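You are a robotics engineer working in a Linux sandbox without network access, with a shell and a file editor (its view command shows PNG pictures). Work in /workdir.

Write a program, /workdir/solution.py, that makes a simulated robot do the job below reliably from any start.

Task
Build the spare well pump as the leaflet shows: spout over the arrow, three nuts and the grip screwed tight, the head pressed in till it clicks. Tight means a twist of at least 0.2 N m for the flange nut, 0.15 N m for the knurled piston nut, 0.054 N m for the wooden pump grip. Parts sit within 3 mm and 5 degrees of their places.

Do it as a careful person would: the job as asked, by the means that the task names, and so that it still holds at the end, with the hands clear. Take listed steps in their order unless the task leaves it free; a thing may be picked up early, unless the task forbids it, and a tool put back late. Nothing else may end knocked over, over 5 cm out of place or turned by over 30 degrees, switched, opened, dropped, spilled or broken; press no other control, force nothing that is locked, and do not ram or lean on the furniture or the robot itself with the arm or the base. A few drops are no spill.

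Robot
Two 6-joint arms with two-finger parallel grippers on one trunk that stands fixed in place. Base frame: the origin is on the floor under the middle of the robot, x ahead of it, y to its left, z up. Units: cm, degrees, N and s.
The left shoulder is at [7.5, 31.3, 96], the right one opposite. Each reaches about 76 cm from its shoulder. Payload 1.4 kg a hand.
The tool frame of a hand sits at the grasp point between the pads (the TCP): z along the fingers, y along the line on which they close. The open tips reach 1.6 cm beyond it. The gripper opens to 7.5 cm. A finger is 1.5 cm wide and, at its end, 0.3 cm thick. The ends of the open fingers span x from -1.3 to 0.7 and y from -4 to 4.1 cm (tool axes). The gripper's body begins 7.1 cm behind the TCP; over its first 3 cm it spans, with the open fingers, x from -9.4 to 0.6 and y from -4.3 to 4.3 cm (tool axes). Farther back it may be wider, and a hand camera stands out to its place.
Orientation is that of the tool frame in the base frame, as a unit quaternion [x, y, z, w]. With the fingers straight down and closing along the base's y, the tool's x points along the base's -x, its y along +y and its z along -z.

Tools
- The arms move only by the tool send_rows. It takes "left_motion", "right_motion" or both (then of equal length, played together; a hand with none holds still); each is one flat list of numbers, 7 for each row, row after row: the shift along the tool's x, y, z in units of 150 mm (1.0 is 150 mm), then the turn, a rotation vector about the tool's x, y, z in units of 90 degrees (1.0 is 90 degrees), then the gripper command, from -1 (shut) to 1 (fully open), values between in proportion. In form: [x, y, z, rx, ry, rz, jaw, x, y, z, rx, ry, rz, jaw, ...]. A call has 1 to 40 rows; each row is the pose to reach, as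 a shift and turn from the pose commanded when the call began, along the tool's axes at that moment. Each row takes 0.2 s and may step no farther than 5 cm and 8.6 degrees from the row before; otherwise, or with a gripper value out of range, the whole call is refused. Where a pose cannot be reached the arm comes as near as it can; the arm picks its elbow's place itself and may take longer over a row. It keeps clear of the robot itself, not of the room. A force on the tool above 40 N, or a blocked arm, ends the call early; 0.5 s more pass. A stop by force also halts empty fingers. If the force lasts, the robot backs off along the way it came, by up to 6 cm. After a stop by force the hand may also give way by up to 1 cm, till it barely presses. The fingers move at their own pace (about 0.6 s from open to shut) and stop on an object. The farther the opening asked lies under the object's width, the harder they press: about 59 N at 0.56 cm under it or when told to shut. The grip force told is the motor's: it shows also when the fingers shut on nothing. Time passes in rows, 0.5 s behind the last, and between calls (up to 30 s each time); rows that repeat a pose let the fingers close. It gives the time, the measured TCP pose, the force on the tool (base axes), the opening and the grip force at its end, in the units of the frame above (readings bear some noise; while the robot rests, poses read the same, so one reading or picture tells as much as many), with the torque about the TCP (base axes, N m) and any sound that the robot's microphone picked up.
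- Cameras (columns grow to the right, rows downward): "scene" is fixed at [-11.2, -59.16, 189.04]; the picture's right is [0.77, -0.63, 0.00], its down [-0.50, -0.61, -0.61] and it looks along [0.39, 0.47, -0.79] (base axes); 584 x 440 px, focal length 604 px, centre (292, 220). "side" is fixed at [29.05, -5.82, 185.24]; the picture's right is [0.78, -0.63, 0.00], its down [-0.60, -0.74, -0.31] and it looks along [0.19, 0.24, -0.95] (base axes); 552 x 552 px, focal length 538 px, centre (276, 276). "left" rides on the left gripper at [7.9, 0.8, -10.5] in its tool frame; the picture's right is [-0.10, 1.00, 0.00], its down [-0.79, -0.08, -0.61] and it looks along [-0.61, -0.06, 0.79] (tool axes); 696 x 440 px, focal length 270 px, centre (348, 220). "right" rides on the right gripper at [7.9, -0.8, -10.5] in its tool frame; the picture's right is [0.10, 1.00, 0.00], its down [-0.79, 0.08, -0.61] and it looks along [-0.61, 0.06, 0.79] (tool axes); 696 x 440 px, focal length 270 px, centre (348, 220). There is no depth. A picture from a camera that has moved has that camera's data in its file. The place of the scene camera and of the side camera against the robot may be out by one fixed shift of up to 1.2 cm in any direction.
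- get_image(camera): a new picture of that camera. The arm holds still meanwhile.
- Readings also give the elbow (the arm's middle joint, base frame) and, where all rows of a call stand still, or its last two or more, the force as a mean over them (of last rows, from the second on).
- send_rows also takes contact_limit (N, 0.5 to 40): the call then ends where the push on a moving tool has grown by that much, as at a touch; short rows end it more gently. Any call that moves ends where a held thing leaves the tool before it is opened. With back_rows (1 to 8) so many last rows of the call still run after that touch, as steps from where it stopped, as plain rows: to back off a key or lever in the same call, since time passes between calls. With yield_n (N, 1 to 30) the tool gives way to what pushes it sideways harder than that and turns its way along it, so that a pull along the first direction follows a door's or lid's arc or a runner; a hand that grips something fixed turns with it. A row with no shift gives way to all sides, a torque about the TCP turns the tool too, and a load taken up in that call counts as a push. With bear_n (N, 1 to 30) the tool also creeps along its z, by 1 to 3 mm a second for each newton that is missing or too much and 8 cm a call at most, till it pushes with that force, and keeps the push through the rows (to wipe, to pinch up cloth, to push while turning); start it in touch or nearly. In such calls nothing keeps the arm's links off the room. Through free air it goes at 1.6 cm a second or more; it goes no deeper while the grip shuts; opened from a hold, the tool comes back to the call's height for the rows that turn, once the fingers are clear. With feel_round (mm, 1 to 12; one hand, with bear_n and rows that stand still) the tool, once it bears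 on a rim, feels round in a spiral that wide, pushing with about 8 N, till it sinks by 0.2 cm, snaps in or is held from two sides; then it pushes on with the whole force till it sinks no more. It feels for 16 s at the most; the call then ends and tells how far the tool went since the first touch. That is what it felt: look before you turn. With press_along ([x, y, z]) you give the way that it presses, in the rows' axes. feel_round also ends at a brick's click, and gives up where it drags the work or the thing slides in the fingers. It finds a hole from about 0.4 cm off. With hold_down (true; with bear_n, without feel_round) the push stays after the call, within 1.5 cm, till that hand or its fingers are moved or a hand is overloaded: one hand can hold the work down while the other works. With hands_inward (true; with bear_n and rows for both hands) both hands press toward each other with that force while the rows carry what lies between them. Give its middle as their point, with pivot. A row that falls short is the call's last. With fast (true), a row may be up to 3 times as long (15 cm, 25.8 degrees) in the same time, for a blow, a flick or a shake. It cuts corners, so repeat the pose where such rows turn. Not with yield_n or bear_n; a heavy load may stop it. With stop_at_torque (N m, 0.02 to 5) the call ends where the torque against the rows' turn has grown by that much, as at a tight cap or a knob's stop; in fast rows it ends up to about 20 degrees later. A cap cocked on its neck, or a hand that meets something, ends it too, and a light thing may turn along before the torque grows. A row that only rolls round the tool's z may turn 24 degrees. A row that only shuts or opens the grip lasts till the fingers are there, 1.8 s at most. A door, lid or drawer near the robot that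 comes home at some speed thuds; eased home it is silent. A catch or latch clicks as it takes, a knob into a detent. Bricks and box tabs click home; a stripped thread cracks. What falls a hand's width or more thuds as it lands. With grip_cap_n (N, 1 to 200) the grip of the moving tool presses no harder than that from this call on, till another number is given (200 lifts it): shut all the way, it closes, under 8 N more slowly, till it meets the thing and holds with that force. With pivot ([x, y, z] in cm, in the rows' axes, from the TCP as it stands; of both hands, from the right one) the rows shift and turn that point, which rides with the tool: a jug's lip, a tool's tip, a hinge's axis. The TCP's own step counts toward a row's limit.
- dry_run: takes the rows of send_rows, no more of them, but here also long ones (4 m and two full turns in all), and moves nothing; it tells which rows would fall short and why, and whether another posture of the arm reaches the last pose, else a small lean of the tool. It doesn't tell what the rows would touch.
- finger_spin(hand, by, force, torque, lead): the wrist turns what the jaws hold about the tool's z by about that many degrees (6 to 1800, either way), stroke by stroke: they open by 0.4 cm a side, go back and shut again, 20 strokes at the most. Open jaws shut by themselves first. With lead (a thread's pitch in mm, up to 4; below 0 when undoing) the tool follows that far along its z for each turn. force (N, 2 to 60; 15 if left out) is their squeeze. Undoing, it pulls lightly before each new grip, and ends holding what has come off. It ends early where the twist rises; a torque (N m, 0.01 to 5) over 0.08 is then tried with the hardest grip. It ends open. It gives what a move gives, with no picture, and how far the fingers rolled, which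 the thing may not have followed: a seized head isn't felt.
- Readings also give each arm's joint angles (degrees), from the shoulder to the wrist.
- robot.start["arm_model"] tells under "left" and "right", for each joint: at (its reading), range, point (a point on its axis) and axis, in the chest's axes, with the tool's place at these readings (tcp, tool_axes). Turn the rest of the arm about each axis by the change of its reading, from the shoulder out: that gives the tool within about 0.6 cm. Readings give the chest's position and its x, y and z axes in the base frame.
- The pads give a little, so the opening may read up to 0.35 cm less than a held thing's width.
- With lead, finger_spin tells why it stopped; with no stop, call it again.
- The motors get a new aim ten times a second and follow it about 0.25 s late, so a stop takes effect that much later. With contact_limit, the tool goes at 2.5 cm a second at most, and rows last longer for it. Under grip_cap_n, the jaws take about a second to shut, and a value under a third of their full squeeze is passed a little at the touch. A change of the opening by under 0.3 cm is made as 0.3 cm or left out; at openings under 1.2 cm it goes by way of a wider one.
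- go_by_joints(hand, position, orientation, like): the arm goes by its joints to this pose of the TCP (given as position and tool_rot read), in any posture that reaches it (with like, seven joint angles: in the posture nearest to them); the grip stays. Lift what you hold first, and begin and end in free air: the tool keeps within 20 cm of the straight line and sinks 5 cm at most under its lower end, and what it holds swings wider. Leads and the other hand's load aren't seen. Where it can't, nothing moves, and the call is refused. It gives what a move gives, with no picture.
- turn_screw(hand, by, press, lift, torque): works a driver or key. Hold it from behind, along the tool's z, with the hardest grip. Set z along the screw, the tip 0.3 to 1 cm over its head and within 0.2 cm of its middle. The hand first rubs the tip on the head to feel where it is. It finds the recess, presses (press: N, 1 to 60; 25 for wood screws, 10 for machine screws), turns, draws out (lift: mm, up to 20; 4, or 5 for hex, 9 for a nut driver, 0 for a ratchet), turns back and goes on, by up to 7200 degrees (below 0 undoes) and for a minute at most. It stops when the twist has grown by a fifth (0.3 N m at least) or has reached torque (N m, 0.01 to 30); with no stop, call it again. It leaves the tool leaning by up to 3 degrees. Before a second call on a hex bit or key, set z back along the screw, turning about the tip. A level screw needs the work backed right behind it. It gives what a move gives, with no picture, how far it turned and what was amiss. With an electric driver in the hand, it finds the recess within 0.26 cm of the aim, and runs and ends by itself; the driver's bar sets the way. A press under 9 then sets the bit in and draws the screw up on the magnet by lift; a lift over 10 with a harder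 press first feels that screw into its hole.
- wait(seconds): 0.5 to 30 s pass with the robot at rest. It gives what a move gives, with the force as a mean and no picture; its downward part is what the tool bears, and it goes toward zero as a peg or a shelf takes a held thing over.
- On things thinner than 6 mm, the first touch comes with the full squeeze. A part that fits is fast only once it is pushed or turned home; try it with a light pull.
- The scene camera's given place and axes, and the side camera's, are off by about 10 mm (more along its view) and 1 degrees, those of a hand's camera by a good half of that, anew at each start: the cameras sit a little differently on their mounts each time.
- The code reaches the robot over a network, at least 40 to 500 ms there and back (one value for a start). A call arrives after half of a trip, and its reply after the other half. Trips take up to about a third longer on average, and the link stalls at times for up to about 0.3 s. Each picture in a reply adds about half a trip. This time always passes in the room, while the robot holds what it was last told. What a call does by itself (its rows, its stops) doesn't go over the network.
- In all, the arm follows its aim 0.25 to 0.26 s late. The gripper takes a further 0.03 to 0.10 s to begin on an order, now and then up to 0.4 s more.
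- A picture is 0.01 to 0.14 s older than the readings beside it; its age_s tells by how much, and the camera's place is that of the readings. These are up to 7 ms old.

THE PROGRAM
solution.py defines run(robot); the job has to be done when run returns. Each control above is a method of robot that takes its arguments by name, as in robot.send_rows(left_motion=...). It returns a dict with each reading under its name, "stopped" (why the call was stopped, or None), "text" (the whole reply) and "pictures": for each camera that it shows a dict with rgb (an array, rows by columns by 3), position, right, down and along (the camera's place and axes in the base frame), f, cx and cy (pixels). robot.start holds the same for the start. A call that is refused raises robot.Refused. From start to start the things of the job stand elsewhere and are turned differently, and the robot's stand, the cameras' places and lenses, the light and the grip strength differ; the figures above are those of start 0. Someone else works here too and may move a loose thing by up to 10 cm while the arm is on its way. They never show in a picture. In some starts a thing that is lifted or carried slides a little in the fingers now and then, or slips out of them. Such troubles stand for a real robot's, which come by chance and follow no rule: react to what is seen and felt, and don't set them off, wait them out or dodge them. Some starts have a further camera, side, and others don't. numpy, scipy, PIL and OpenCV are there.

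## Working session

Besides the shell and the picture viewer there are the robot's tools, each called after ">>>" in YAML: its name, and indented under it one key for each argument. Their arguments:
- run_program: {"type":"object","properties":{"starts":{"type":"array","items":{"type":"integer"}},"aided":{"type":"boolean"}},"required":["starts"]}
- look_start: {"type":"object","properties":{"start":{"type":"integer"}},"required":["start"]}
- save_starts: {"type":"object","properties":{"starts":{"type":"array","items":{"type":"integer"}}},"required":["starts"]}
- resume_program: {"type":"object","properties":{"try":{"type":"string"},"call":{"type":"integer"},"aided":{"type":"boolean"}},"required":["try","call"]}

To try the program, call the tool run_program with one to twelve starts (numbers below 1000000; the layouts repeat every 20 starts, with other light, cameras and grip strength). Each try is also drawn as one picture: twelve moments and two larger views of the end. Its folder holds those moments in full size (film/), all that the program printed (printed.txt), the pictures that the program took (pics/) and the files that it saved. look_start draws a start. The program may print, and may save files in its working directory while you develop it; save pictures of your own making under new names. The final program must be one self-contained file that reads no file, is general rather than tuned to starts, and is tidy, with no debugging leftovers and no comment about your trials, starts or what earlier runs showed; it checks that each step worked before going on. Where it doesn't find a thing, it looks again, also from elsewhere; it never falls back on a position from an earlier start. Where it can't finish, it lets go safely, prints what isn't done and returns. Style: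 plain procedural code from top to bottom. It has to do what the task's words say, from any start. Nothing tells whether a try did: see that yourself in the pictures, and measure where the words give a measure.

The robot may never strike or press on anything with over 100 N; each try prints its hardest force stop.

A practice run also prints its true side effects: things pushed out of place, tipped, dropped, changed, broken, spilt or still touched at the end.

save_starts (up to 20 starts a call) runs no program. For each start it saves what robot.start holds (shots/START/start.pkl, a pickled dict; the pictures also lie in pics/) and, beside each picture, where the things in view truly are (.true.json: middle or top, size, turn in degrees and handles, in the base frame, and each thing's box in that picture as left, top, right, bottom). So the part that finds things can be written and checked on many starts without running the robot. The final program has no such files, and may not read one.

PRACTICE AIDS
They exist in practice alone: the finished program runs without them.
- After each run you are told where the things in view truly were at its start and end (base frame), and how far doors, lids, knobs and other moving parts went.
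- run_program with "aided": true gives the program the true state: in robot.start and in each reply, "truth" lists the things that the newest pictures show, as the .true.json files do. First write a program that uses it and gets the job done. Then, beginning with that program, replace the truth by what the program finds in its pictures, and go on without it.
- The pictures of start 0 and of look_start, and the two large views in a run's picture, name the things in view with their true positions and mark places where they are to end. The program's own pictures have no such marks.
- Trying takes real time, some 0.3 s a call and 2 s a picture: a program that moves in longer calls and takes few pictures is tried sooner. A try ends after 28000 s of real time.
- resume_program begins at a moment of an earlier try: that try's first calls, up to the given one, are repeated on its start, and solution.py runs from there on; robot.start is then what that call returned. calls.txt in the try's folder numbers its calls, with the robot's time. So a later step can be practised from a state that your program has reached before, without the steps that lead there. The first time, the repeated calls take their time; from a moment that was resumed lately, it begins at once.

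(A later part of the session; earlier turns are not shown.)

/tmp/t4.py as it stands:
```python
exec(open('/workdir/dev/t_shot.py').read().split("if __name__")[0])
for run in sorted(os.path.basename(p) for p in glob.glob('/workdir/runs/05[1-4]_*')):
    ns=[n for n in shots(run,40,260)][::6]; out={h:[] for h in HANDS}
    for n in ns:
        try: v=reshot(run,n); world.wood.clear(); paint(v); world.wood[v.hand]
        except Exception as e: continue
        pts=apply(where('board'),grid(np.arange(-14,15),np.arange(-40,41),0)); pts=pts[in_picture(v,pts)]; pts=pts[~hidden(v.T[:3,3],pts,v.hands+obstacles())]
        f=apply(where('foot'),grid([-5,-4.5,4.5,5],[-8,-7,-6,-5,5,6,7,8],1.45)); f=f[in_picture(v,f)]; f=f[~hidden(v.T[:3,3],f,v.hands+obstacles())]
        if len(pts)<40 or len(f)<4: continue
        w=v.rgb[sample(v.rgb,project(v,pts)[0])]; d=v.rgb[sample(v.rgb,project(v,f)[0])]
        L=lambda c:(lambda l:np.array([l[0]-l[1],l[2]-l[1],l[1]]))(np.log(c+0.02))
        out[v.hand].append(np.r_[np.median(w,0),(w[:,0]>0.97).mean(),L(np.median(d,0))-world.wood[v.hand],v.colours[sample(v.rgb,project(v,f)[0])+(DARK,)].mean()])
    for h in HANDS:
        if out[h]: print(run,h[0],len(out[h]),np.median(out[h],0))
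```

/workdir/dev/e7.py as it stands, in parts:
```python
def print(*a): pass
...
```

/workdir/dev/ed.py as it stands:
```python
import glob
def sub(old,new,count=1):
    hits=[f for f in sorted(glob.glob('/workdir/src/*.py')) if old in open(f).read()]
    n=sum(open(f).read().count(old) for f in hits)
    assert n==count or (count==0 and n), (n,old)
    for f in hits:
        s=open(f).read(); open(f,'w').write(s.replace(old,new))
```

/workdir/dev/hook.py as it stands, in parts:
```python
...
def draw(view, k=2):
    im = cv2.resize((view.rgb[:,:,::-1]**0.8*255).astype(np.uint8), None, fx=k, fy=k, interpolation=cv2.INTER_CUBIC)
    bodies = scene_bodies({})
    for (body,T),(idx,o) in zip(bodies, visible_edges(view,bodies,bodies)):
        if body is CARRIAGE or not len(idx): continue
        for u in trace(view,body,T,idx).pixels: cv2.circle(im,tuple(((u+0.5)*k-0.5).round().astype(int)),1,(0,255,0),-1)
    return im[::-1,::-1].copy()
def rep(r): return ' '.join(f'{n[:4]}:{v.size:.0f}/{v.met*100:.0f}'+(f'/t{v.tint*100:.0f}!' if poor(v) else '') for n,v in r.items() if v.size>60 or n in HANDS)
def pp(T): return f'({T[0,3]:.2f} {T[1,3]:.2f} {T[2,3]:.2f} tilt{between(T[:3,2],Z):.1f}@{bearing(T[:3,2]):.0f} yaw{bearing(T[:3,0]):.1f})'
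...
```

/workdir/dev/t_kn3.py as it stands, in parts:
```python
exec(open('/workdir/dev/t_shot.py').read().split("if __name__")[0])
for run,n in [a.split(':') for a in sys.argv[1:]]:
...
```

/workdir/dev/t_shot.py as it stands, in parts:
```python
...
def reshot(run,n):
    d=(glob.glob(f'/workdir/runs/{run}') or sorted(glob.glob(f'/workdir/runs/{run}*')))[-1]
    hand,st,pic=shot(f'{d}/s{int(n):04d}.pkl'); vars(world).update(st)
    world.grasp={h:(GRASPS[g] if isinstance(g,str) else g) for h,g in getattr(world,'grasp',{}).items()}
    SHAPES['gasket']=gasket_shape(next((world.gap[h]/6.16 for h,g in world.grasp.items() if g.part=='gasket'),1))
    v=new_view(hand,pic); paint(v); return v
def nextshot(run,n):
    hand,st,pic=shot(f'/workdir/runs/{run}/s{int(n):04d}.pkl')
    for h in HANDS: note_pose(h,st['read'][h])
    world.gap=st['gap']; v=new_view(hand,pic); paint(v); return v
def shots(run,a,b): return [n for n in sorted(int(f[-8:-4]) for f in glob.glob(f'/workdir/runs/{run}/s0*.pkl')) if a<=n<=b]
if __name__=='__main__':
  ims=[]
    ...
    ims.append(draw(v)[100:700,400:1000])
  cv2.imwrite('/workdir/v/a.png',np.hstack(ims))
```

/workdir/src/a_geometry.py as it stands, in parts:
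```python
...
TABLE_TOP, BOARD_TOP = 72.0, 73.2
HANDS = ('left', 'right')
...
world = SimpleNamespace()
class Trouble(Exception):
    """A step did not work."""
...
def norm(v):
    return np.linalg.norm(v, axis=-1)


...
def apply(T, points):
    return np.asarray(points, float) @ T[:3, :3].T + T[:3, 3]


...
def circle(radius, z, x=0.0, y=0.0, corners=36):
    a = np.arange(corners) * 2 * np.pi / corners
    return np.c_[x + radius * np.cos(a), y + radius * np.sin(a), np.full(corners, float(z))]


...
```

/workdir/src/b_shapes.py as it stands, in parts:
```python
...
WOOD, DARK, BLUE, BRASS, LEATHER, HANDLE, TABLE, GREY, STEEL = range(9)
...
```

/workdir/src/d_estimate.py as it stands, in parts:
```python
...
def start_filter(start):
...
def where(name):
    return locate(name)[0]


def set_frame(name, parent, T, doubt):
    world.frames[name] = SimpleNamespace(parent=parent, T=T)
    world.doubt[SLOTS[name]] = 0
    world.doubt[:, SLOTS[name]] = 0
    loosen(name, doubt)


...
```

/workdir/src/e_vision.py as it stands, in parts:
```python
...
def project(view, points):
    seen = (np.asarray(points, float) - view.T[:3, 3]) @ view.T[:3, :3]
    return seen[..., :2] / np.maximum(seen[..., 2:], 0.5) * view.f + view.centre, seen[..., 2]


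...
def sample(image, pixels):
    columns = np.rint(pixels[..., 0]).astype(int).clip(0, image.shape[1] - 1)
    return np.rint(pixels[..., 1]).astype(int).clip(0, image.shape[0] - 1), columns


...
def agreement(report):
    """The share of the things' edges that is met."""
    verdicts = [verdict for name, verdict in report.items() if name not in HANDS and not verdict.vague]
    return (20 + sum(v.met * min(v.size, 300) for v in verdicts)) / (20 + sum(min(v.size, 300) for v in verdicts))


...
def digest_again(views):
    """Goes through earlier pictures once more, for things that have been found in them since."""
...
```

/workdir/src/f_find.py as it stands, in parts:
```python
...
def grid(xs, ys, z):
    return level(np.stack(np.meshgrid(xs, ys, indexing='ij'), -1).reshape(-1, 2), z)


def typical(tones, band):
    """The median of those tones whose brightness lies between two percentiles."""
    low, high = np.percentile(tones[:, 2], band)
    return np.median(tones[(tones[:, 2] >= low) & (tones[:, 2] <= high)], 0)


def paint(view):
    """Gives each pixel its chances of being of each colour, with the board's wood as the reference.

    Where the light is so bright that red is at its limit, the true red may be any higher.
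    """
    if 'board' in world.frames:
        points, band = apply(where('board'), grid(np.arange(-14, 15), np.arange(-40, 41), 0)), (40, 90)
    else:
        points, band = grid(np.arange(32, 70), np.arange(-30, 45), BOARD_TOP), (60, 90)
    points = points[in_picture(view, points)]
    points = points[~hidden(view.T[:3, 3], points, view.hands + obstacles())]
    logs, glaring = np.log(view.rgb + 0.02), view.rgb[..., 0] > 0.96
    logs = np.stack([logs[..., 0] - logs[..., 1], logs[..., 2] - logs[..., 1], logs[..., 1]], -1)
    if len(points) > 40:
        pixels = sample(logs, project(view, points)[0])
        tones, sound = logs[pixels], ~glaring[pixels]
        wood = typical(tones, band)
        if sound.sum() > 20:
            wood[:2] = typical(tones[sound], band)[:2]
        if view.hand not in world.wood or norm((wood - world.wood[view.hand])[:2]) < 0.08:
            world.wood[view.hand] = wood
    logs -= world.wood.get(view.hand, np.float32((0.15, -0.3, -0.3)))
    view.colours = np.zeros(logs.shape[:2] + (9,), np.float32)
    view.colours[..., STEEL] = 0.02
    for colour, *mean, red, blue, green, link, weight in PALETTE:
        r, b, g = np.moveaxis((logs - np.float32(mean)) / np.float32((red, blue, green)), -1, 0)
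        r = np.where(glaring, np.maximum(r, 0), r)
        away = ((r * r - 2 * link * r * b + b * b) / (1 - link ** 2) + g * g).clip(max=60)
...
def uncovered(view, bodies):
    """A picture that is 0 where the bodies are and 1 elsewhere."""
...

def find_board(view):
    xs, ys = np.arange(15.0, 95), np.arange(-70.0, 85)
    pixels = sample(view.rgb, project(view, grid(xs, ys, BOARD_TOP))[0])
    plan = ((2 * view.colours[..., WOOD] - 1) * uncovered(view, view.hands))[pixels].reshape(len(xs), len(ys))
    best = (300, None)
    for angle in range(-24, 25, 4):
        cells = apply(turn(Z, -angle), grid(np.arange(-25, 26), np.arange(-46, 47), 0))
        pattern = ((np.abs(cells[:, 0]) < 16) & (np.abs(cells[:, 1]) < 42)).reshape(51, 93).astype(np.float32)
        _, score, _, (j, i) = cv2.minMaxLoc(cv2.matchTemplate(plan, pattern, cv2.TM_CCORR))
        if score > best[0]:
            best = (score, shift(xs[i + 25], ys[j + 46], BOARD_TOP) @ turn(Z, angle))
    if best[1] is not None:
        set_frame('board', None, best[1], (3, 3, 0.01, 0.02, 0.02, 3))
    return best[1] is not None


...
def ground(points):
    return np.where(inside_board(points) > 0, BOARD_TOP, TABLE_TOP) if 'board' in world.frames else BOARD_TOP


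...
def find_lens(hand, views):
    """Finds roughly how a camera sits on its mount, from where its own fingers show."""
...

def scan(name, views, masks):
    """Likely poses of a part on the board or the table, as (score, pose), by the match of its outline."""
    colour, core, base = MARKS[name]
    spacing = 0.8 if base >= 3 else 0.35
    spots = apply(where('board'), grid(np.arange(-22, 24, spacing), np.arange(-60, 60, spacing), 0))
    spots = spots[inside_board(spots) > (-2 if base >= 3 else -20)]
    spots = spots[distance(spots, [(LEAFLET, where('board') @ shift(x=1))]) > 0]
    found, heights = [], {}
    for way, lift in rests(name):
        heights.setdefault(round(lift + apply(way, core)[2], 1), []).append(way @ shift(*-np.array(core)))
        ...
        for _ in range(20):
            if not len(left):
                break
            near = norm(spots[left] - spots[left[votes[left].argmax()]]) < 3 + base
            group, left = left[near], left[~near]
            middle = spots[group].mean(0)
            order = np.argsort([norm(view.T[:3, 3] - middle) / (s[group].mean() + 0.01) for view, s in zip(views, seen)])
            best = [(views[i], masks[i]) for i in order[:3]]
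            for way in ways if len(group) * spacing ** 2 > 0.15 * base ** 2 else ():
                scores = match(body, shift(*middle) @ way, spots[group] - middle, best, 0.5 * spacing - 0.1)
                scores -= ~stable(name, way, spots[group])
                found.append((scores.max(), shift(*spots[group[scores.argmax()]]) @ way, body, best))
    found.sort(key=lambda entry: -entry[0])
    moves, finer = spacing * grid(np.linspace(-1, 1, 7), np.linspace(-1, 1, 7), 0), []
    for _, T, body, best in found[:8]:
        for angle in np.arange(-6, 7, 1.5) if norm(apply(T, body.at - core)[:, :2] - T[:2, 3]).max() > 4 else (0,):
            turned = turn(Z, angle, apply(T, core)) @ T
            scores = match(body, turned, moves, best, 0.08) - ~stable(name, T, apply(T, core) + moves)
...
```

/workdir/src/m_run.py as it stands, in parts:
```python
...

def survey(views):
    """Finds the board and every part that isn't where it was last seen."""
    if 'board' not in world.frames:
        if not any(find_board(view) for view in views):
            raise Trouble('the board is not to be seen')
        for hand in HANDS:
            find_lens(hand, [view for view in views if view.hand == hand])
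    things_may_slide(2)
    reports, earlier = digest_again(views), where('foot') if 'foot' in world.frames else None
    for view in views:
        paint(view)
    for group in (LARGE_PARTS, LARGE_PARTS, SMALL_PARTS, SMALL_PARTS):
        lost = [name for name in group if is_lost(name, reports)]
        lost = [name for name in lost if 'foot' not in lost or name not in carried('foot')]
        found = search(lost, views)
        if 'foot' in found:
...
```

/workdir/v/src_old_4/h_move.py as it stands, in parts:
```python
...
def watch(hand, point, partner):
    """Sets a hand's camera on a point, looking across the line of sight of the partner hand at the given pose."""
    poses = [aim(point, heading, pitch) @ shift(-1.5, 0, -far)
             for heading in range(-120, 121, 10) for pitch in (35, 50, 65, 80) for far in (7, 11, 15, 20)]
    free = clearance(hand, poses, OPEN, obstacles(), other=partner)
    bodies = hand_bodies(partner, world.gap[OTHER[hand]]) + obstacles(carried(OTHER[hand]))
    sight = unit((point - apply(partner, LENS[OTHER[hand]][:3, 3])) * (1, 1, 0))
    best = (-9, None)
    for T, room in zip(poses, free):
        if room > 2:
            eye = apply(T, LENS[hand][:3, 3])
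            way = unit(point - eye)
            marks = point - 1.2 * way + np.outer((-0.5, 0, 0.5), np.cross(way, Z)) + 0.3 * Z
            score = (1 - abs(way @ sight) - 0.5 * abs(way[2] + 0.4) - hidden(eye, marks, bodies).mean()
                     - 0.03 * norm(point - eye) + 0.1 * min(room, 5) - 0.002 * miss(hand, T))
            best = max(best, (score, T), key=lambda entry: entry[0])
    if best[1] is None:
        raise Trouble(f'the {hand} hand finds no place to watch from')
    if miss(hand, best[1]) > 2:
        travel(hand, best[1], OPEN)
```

View /workdir/runs/057_start110/film.png

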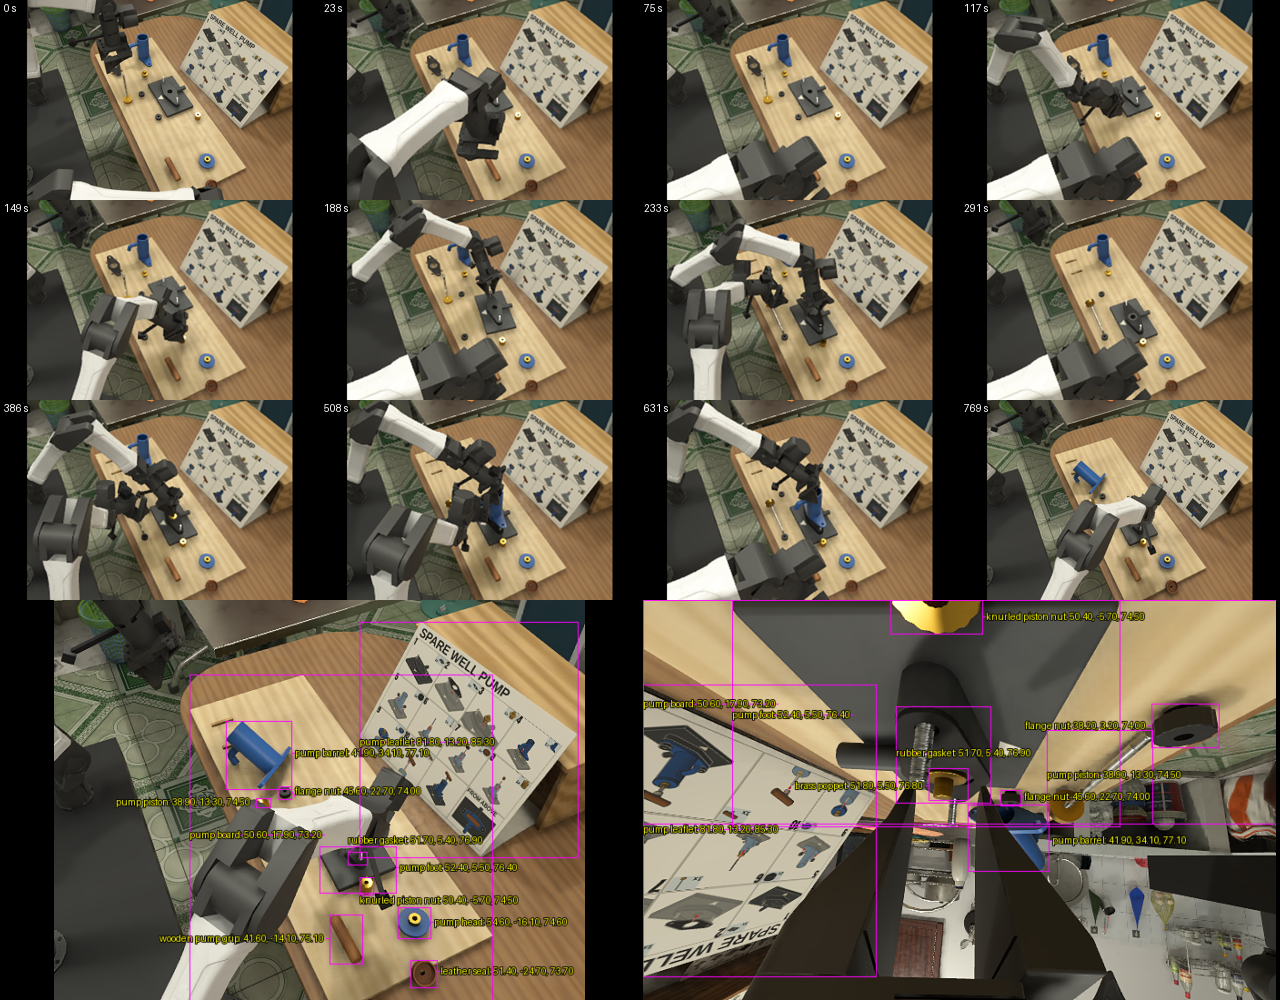

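```bash
cd /workdir/dev; cat > /tmp/t6.py <<'EOF'
exec(open('/workdir/dev/t_shot.py').read().split("if __name__")[0])
run=sys.argv[1]; ns=shots(run,0,30)[:8]
v0=reshot(run,ns[0]); V=[v0]+[nextshot(run,n) for n in ns[1:]]
world.done=[]
_digest=digest; cnt=[0]
def digest(v):
    r=_digest(v); i=[id(x) for x in V].index(id(v))
    print(i,v.hand[0],rep(r),'| board',pp(where('board'))[:20],'err',world.errors[v.hand][:6],world.errors[v.hand][18:])
    if cnt[0]<8: cv2.imwrite(f'/tmp/b{cnt[0]}.png',draw(v,k=1))
    cnt[0]+=1
    return r
_lay=lay
def lay(n,T): print('lay',n,pp(T)); _lay(n,T)
survey(V)
ims=[cv2.imread(f'/tmp/b{i}.png') for i in range(8)]
cv2.imwrite('/workdir/v/a.png',cv2.resize(np.vstack([np.hstack(ims[i:i+2]) for i in (0,2,4,6)]),None,fx=0.85,fy=0.85))
EOF
OMP_NUM_THREADS=1 python /tmp/t6.py 057_start110 2>&1 | head -32 | cut -c1-240
```

```text
0 l board:1196/0.65/0.66 left:124/1.00/0.91 | board (50.98 8.57 73.20 ti err [-0.05  0.05  0.    0.35  1.07 -0.54] [ 0.1  -0.51  0.21]
1 l board:857/0.87/0.87 left:280/1.00/0.98 | board (50.72 7.81 73.20 ti err [ 0.01 -0.06 -0.13  0.13  0.39 -2.32] [ 0.11 -0.57  0.24]
2 l board:917/0.66/0.62 left:123/1.00/0.96 | board (50.35 8.21 73.20 ti err [ 0.   -0.29 -0.16  0.83  0.18 -1.98] [ 0.1  -0.59  0.36]
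3 l board:631/0.81/0.69 left:280/0.95/0.95 | board (50.30 7.98 73.20 ti err [ 0.   -0.29 -0.25  0.8   0.11 -2.39] [ 0.1  -0.73  0.34]
4 r board:1087/0.93/0.84 right:163/0.99/0.97 | board (50.50 12.55 73.20 t err [-0.49 -0.56 -0.17 -0.68 -0.96 -0.69] [-0.09 -4.97  0.33]
5 r board:631/0.95/0.93 right:409/0.95/0.99 | board (50.55 12.63 73.20 t err [-0.3  -0.15 -0.21 -1.21 -1.15 -1.73] [-0.29 -5.3   0.3 ]
6 r board:523/0.94/0.95 right:162/0.96/0.99 | board (50.43 12.47 73.20 t err [-0.16 -0.18 -0.18 -0.82 -1.03 -2.24] [-0.24 -5.29  0.46]
7 r board:667/0.95/0.97 right:409/0.99/0.98 | board (50.43 12.45 73.20 t err [-0.03 -0.17 -0.12 -0.88 -1.19 -2.56] [-0.34 -5.34  0.46]
lay foot (56.43 17.59 73.20 tilt0.0@0 yaw180.0)
lay grip (41.71 -19.46 73.23 tilt0.0@0 yaw0.0)
lay head (54.43 -21.41 73.20 tilt0.0@0 yaw0.0)
lay gasket (39.77 46.60 74.05 tilt0.0@0 yaw-175.5)
lay barrel (55.79 46.60 73.20 tilt0.0@0 yaw180.0)
0 l board:1116/0.68/0.61 foot:640/0.55/0.67 gasket:604/0.96/0.89 left:123/0.99/0.97 grip:108/0.38/0.42 head:175/0.16/0.00 barrel:484/0.43/0.47 | board (50.24 9.51 73.20 ti err [-0.2  -0.15 -0.39  0.9   0.05 -2.79] [0.14 0.92 0.31]
1 l board:823/0.89/0.82 foot:876/0.97/0.82 gasket:359/0.96/0.77 barrel:103/1.00/0.90 left:248/1.00/0.96 head:72/0.18/0.53 | board (50.01 8.84 73.20 ti err [-0.25 -0.26 -0.36  0.9   0.05 -2.8 ] [-0.05  0.46  0.19]
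2 l board:794/0.74/0.76 foot:914/0.97/0.94 grip:60/0.61/0.73 gasket:530/0.92/0.96 barrel:589/0.92/0.98 left:123/1.00/0.97 head:243/0.16/0.12 | board (50.14 8.58 73.20 ti err [-0.13 -0.17 -0.35  0.85  0.   -2.67] [0.03 0.17 0.31]
3 l board:614/0.83/0.71 foot:1199/0.98/0.97 left:280/0.95/0.95 grip:34/0.45/0.46 head:114/0.23/0.06 | board (50.15 8.57 73.20 ti err [-0.14 -0.17 -0.37  0.86  0.02 -2.67] [0.02 0.17 0.33]
4 r board:1032/0.94/0.85 right:162/0.95/0.98 foot:802/0.35/0.44 grip:180/0.39/0.41 head:182/0.22/0.19 barrel:215/0.11/0.60 | board (50.22 8.65 73.20 ti err [-0.25 -0.33 -0.2  -0.62 -1.19 -2.42] [-0.67 -8.84  0.31]
5 r board:631/0.94/0.93 right:409/0.95/0.99 foot:101/0.20/0.97 grip:241/0.38/0.41 head:238/0.20/0.18 | board (50.21 8.78 73.20 ti err [-0.17 -0.15 -0.18 -0.82 -1.2  -2.58] [-0.73 -8.88  0.45]
6 r board:504/0.94/0.95 right:162/0.96/0.99 foot:472/0.46/0.70 grip:254/0.38/0.44 head:239/0.11/0.15 | board (50.19 8.78 73.20 ti err [-0.13 -0.11 -0.18 -0.83 -1.17 -2.65] [-0.73 -8.91  0.48]
7 r board:659/0.95/0.97 grip:159/0.51/0.55 right:409/0.99/0.98 foot:367/0.46/0.67 head:238/0.11/0.16 barrel:92/0.22/0.21 | board (50.25 8.89 73.20 ti err [-0.03 -0.09 -0.17 -0.85 -1.2  -2.71] [-0.63 -8.87  0.5 ]
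lay foot (56.40 18.31 73.21 tilt0.1@-45 yaw-180.0)
0 l board:1111/0.69/0.62 foot:781/0.98/0.94 gasket:601/0.97/0.93 barrel:546/0.85/0.98 left:123/0.99/0.97 grip:125/0.42/0.45 head:168/0.25/0.08 | board (50.27 8.91 73.20 ti err [-0.13  0.2  -0.37  0.47 -0.   -2.78] [-0.1   0.35  0.5 ]
1 l board:817/0.90/0.81 foot:875/0.97/0.83 gasket:359/0.96/0.79 barrel:104/1.00/0.89 left:248/1.00/0.96 head:71/0.21/0.51 | board (50.27 8.89 73.20 ti err [-0.21  0.28 -0.32  0.3   0.04 -2.63] [-0.13  0.43  0.56]
2 l board:784/0.74/0.75 foot:913/0.96/0.94 grip:55/0.62/0.73 gasket:529/0.92/0.96 barrel:592/0.91/0.98 left:123/1.00/0.97 head:242/0.16/0.13 | board (50.26 8.88 73.20 ti err [-0.23  0.26 -0.32  0.35  0.02 -2.59] [-0.11  0.42  0.57]
3 l board:616/0.83/0.72 foot:1198/0.97/0.97 left:280/0.95/0.95 grip:36/0.40/0.45 head:114/0.22/0.05 | board (50.25 8.88 73.20 ti err [-0.23  0.26 -0.33  0.33  0.03 -2.59] [-0.12  0.42  0.58]
4 r board:1025/0.95/0.86 right:162/0.95/0.98 foot:799/0.35/0.45 grip:179/0.39/0.41 head:183/0.25/0.18 barrel:219/0.15/0.58 | board (50.26 8.87 73.20 ti err [ 0.02 -0.04 -0.22 -0.84 -1.21 -2.71] [-0.65 -8.93  0.49]
5 r board:631/0.94/0.93 right:409/0.95/0.99 foot:79/0.31/0.95 grip:241/0.39/0.41 head:237/0.20/0.18 | board (50.25 8.89 73.20 ti err [ 0.05  0.   -0.22 -0.88 -1.21 -2.78] [-0.66 -8.95  0.53]
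6 r board:504/0.94/0.94 right:162/0.96/0.99 foot:469/0.45/0.70 grip:255/0.39/0.44 head:240/0.11/0.15 | board (50.25 8.88 73.20 ti err [ 0.09  0.02 -0.21 -0.88 -1.2  -2.83] [-0.65 -8.97  0.55]
7 r board:659/0.95/0.97 grip:157/0.51/0.56 right:409/0.99/0.98 foot:370/0.47/0.66 head:236/0.09/0.16 barrel:92/0.22/0.21 | board (50.25 8.90 73.20 ti err [ 0.1   0.01 -0.21 -0.88 -1.22 -2.85] [-0.65 -8.96  0.54]
lay head (54.15 -24.96 73.20 tilt0.0@0 yaw0.0)
lay grip (41.32 -22.98 73.23 tilt0.0@0 yaw0.0)
```

View /workdir/v/a.png

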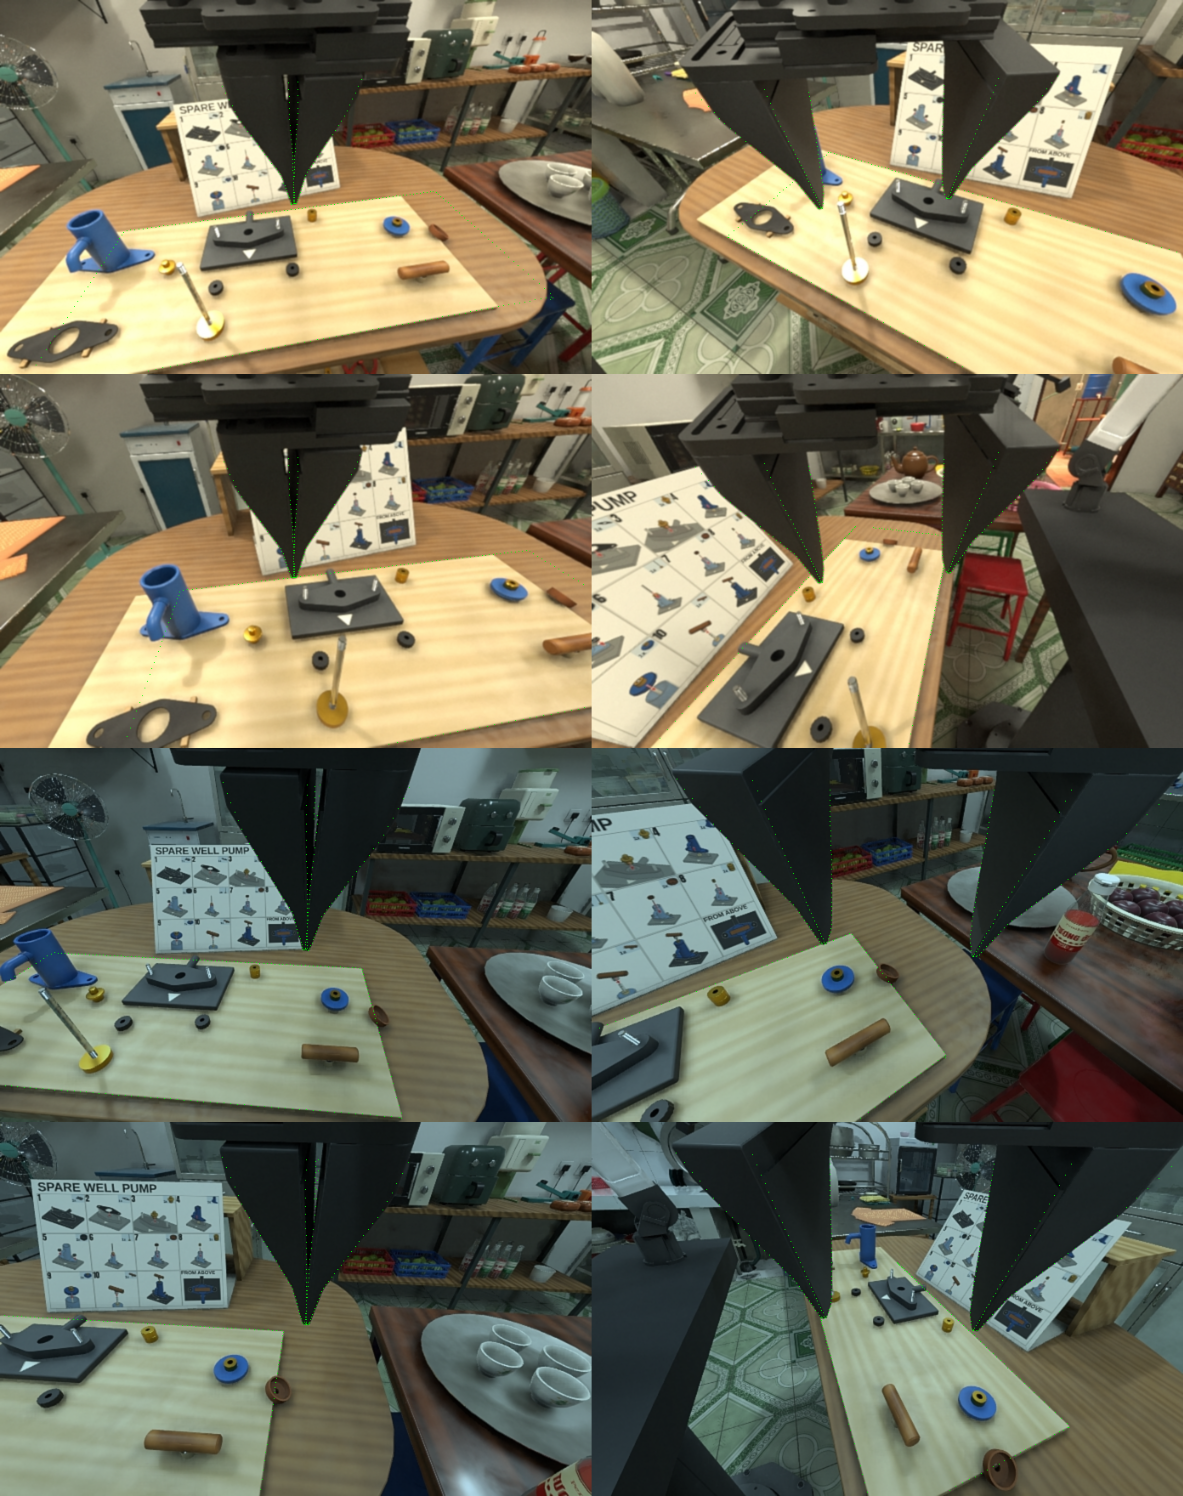

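```bash
cd /workdir/dev; cat > /tmp/t7.py <<'EOF'
exec(open('/workdir/dev/t_shot.py').read().split("if __name__")[0])
run=sys.argv[1]; ns=shots(run,0,30)[:8]
v0=reshot(run,ns[0]); V=[v0]+[nextshot(run,n) for n in ns[1:]]
print(world.wood)
C=np.array([(200,230,255),(40,40,40),(200,80,0),(0,200,230),(20,50,120),(60,110,200),(0,140,0),(0,0,0),(255,255,255)],np.uint8)
ims=[]
for v in V:
    c=v.colours.copy(); c[...,GREY]=0; ims.append(C[c.argmax(-1)])
    world.frames.pop('board',None); print(find_board(v), 'board' in world.frames and pp(where('board')))
cv2.imwrite('/workdir/v/a.png',cv2.resize(np.vstack([np.hstack(ims[i:i+2]) for i in (0,2,4)]),None,fx=0.7,fy=0.7))
v=V[0]
for p in [(60,-30),(50,-32),(45,-35),(55,-15),(45,10),(45,35),(70,-20)]:
    c=v.rgb[sample(v.rgb,project(v,np.array([(*p,73.2)]))[0])][0]; l=np.log(c+0.02); print(p,c,np.array([l[0]-l[1],l[2]-l[1],l[1]])-world.wood['left'])
EOF
OMP_NUM_THREADS=1 python /tmp/t7.py 057_start110 2>&1 | cut -c1-240
```

```text
{'left': array([ 0.14, -0.35, -0.1 ], dtype=float32), 'right': array([-0.09, -0.16, -0.33], dtype=float32)}
True (52.00 4.00 73.20 tilt0.0@0 yaw4.0)
True (51.00 19.00 73.20 tilt0.0@0 yaw4.0)
True (51.00 18.00 73.20 tilt0.0@0 yaw4.0)
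True (50.00 17.00 73.20 tilt0.0@0 yaw4.0)
True (47.00 17.00 73.20 tilt0.0@0 yaw4.0)
True (46.00 18.00 73.20 tilt0.0@0 yaw4.0)
True (47.00 18.00 73.20 tilt0.0@0 yaw4.0)
True (50.00 18.00 73.20 tilt0.0@0 yaw0.0)
(60, -30) [0.8  0.62 0.4 ] [ 0.11 -0.07 -0.35]
(50, -32) [0.76 0.6  0.41] [ 0.09 -0.02 -0.37]
(45, -35) [0.76 0.59 0.41] [ 0.09 -0.   -0.39]
(55, -15) [0.32 0.3  0.27] [-0.1   0.24 -1.03]
(45, 10) [0.92 0.81 0.57] [-0.02  0.   -0.08]
(45, 35) [1.   1.   0.77] [-0.14  0.1   0.12]
(70, -20) [0.73 0.56 0.35] [ 0.11 -0.09 -0.45]
```

View /workdir/v/a.png

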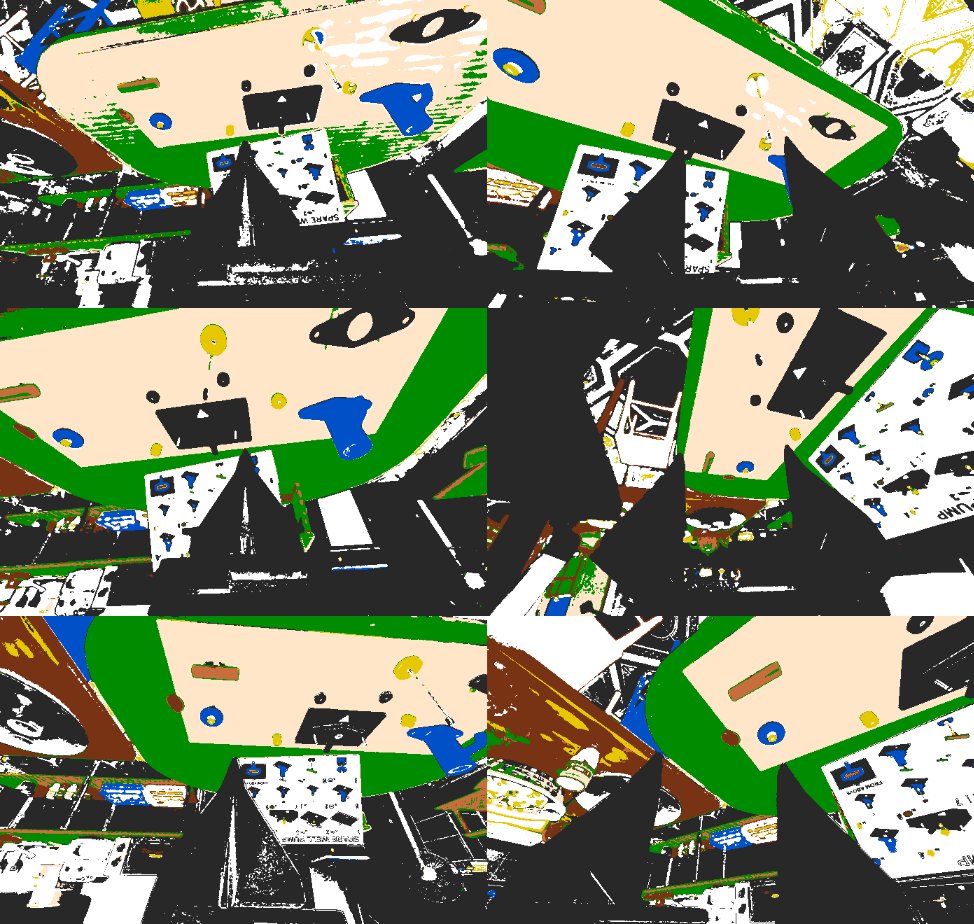

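```bash
cd /workdir/dev; cat > /tmp/e3.py <<'EOF'
from ed import sub
sub('''def typical(tones, band):
    """The median of those tones whose brightness lies between two percentiles."""
    low, high = np.percentile(tones[:, 2], band)
    return np.median(tones[(tones[:, 2] >= low) & (tones[:, 2] <= high)], 0)


''','')
sub("""        points, band = apply(where('board'), grid(np.arange(-14, 15), np.arange(-40, 41), 0)), (40, 90)""",
"""        points, rank = apply(where('board'), grid(np.arange(-14, 15), np.arange(-40, 41), 0)), 65""")
sub("""        points, band = grid(np.arange(32, 70), np.arange(-30, 45), BOARD_TOP), (60, 90)""",
"""        points, rank = grid(np.arange(32, 70), np.arange(-30, 45), BOARD_TOP), 75""")
sub("""        tones, sound = logs[pixels], ~glaring[pixels]
        wood = typical(tones, band)
        if sound.sum() > 20:
            wood[:2] = typical(tones[sound], band)[:2]
""","""        tones = logs[pixels]
        light = np.percentile(tones[:, 2], rank)
        order = np.argsort(np.abs(tones[:, 2] - light) + 0.4 * glaring[pixels])
        wood = np.float32([*np.median(tones[order[:len(tones) // 20 + 20], :2], 0), light])
""")
sub('''def find_board(view):
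    xs, ys = np.arange(15.0, 95), np.arange(-70.0, 85)
    pixels = sample(view.rgb, project(view, grid(xs, ys, BOARD_TOP))[0])
    plan = ((2 * view.colours[..., WOOD] - 1) * uncovered(view, view.hands))[pixels].reshape(len(xs), len(ys))
    best = (300, None)
''','''def find_board(views):
    xs, ys = np.arange(15.0, 95), np.arange(-70.0, 85)
    plan, best = np.zeros((len(xs), len(ys)), np.float32), (300 * len(views), None)
    for view in views:
        pixels = sample(view.rgb, project(view, grid(xs, ys, BOARD_TOP))[0])
        plan += ((2 * view.colours[..., WOOD] - 1) * uncovered(view, view.hands))[pixels].reshape(plan.shape)
''')
sub("""    if best[1] is not None:
        set_frame('board', None, best[1], (3, 3, 0.01, 0.02, 0.02, 3))
    return best[1] is not None
""","""    if best[1] is None:
        raise Trouble('the board is not to be seen')
    set_frame('board', None, best[1], (3, 3, 0.01, 0.02, 0.02, 3))
""")
sub("""def survey(views):
    \"\"\"Finds the board and every part that isn't where it was last seen.\"\"\"
    if 'board' not in world.frames:
        if not any(find_board(view) for view in views):
            raise Trouble('the board is not to be seen')
        for hand in HANDS:
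            find_lens(hand, [view for view in views if view.hand == hand])
""","""def get_bearings(views):
    \"\"\"Finds the board and, by it and by the fingers, how the arms and the cameras truly stand.\"\"\"
    find_board(views)
    for hand in HANDS:
        find_lens(hand, [view for view in views if view.hand == hand])
    for view in views:
        paint(view)
    misfits = sum(agreement(report) < 0.8 for report in digest_again(views))
    if misfits > len(views) / 3 or max(norm(world.errors[hand][18:]) for hand in HANDS) > 4:
        start_filter(world.reply)
        raise Trouble('the board does not fit the pictures')


def survey(views):
    \"\"\"Finds the board and every part that isn't where it was last seen.\"\"\"
    if 'board' not in world.frames:
        get_bearings(views)
""")
sub('''def scan(name, views, masks):
''','''def on_wood(spot, radius, masked_views):
    """The share of a ring round a spot that shows the board or the table."""
    ring = spot + circle(radius, 0)
    ring[:, 2] = ground(ring)
    wooden, count = 0.5, 1.0
    for view, mask in masked_views:
        pixels = sample(mask, project(view, ring)[0])
        wooden += view.colours[pixels][:, [WOOD, TABLE]].sum(1) @ mask[pixels]
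        count += mask[pixels].sum()
    return wooden / count


def scan(name, views, masks):
''')
sub("""            for way in ways if len(group) * spacing ** 2 > 0.15 * base ** 2 else ():
""","""            if len(group) * spacing ** 2 < 0.15 * base ** 2 or base < 3 and on_wood(middle, base + 1.5, best) < 0.3:
                continue
            for way in ways:
""")
EOF
PYTHONPATH=. python /tmp/e3.py; grep -n "def circle" -A4 ../src/a_geometry.py; sed -i 's/find_board(v),/find_board([v]),/' /tmp/t7.py; OMP_NUM_THREADS=1 python /tmp/t7.py 057_start110 2>&1 | head -9 | cut -c1-200; sed -i 's/^run=sys.argv\[1\]; ns=shots(run,0,30)\[:8\]/run=sys.argv[1]; ns=shots(run,0,30)[:8]/' /tmp/t6.py; OMP_NUM_THREADS=1 python /tmp/t6.py 057_start110 2>&1 | awk 'NR<=8 || /^lay/' | cut -c1-200;  OMP_NUM_THREADS=1 python /tmp/t4.py | grep "103\|start15\|057"
```

```text
97:def circle(radius, z, x=0.0, y=0.0, corners=36):
98-    a = np.arange(corners) * 2 * np.pi / corners
99-    return np.c_[x + radius * np.cos(a), y + radius * np.sin(a), np.full(corners, float(z))]
100-
101-
{'left': array([ 0.13, -0.33, -0.1 ], dtype=float32), 'right': array([-0.09, -0.16, -0.33], dtype=float32)}
None (51.00 18.00 73.20 tilt0.0@0 yaw4.0)
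None (51.00 19.00 73.20 tilt0.0@0 yaw4.0)
None (51.00 18.00 73.20 tilt0.0@0 yaw4.0)
None (50.00 17.00 73.20 tilt0.0@0 yaw4.0)
None (47.00 17.00 73.20 tilt0.0@0 yaw4.0)
None (46.00 18.00 73.20 tilt0.0@0 yaw4.0)
None (47.00 18.00 73.20 tilt0.0@0 yaw4.0)
None (50.00 18.00 73.20 tilt0.0@0 yaw0.0)
0 l board:1127/0.95/0.79 left:124/1.00/0.97 | board (50.48 18.62 73.20 t err [-0.06 -0.02 -0.03  0.36  0.65 -1.81] [-0.05 -0.18  0.39]
1 l board:909/0.99/0.92 left:280/1.00/0.98 | board (50.44 18.27 73.20 t err [-0.05  0.08 -0.1   0.08  0.41 -2.01] [-0.04 -0.15  0.45]
2 l board:1009/0.95/0.84 left:123/1.00/0.96 | board (50.44 18.14 73.20 t err [-0.03  0.05 -0.16  0.18  0.19 -2.26] [-0.03 -0.1   0.45]
3 l board:644/0.95/0.89 left:280/0.95/0.92 | board (50.46 18.08 73.20 t err [-0.02 -0.01 -0.2   0.17  0.18 -2.47] [-0.03 -0.11  0.4 ]
4 r board:1089/0.93/0.84 right:163/0.99/0.98 | board (50.75 18.12 73.20 t err [-0.01 -0.11 -0.08 -1.53 -1.25 -1.38] [-0.3   0.03  0.31]
5 r board:633/0.95/0.93 right:402/0.95/0.99 | board (50.76 18.16 73.20 t err [ 0.06  0.07 -0.16 -1.64 -1.29 -2.2 ] [-0.34 -0.09  0.3 ]
6 r board:524/0.94/0.95 right:162/1.00/0.99 | board (50.63 17.94 73.20 t err [ 0.25 -0.01 -0.13 -1.05 -1.17 -2.84] [-0.23 -0.05  0.51]
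7 r board:665/0.95/0.97 right:409/0.99/0.98 | board (50.64 17.92 73.20 t err [ 0.28 -0.04 -0.12 -1.06 -1.24 -2.93] [-0.25 -0.07  0.49]
lay head (54.80 -16.06 73.20 tilt0.0@0 yaw0.0)
lay barrel (56.89 46.99 73.20 tilt0.0@0 yaw178.5)
lay gasket (40.63 46.78 74.05 tilt0.0@0 yaw180.0)
lay foot (56.65 17.99 73.20 tilt0.0@0 yaw180.0)
lay grip (41.74 -13.97 73.23 tilt0.0@0 yaw0.0)
lay foot (56.78 17.97 73.24 tilt0.0@-31 yaw180.0)
lay knurl (61.81 2.50 73.20 tilt0.0@0 yaw0.0)
lay nut1 (47.22 9.50 73.20 tilt0.0@0 yaw0.0)
lay nut2 (45.93 24.08 73.20 tilt0.0@0 yaw0.0)
lay seal (51.44 -24.36 72.98 tilt28.0@-90 yaw-90.0)
lay poppet (52.11 34.35 73.20 tilt0.0@0 yaw0.0)
lay piston (39.28 23.96 73.20 tilt0.0@0 yaw0.0)
051_start15 l 8 [ 0.91  0.84  0.66  0.04 -0.12  0.23 -0.87  1.  ]
051_start15 r 2 [ 0.7   0.65  0.51  0.   -0.1   0.23 -1.04  1.  ]
053_start15 l 7 [ 0.95  0.88  0.69  0.23 -0.12  0.24 -0.81  1.  ]
053_start15 r 1 [ 0.62  0.57  0.46  0.   -0.12  0.22 -0.79  1.  ]
054_start103 l 6 [ 0.99  0.95  0.78  0.62 -0.1   0.21 -0.69  0.96]
054_start103 r 3 [ 1.    0.98  0.81  0.73 -0.12  0.23 -0.85  0.99]
```

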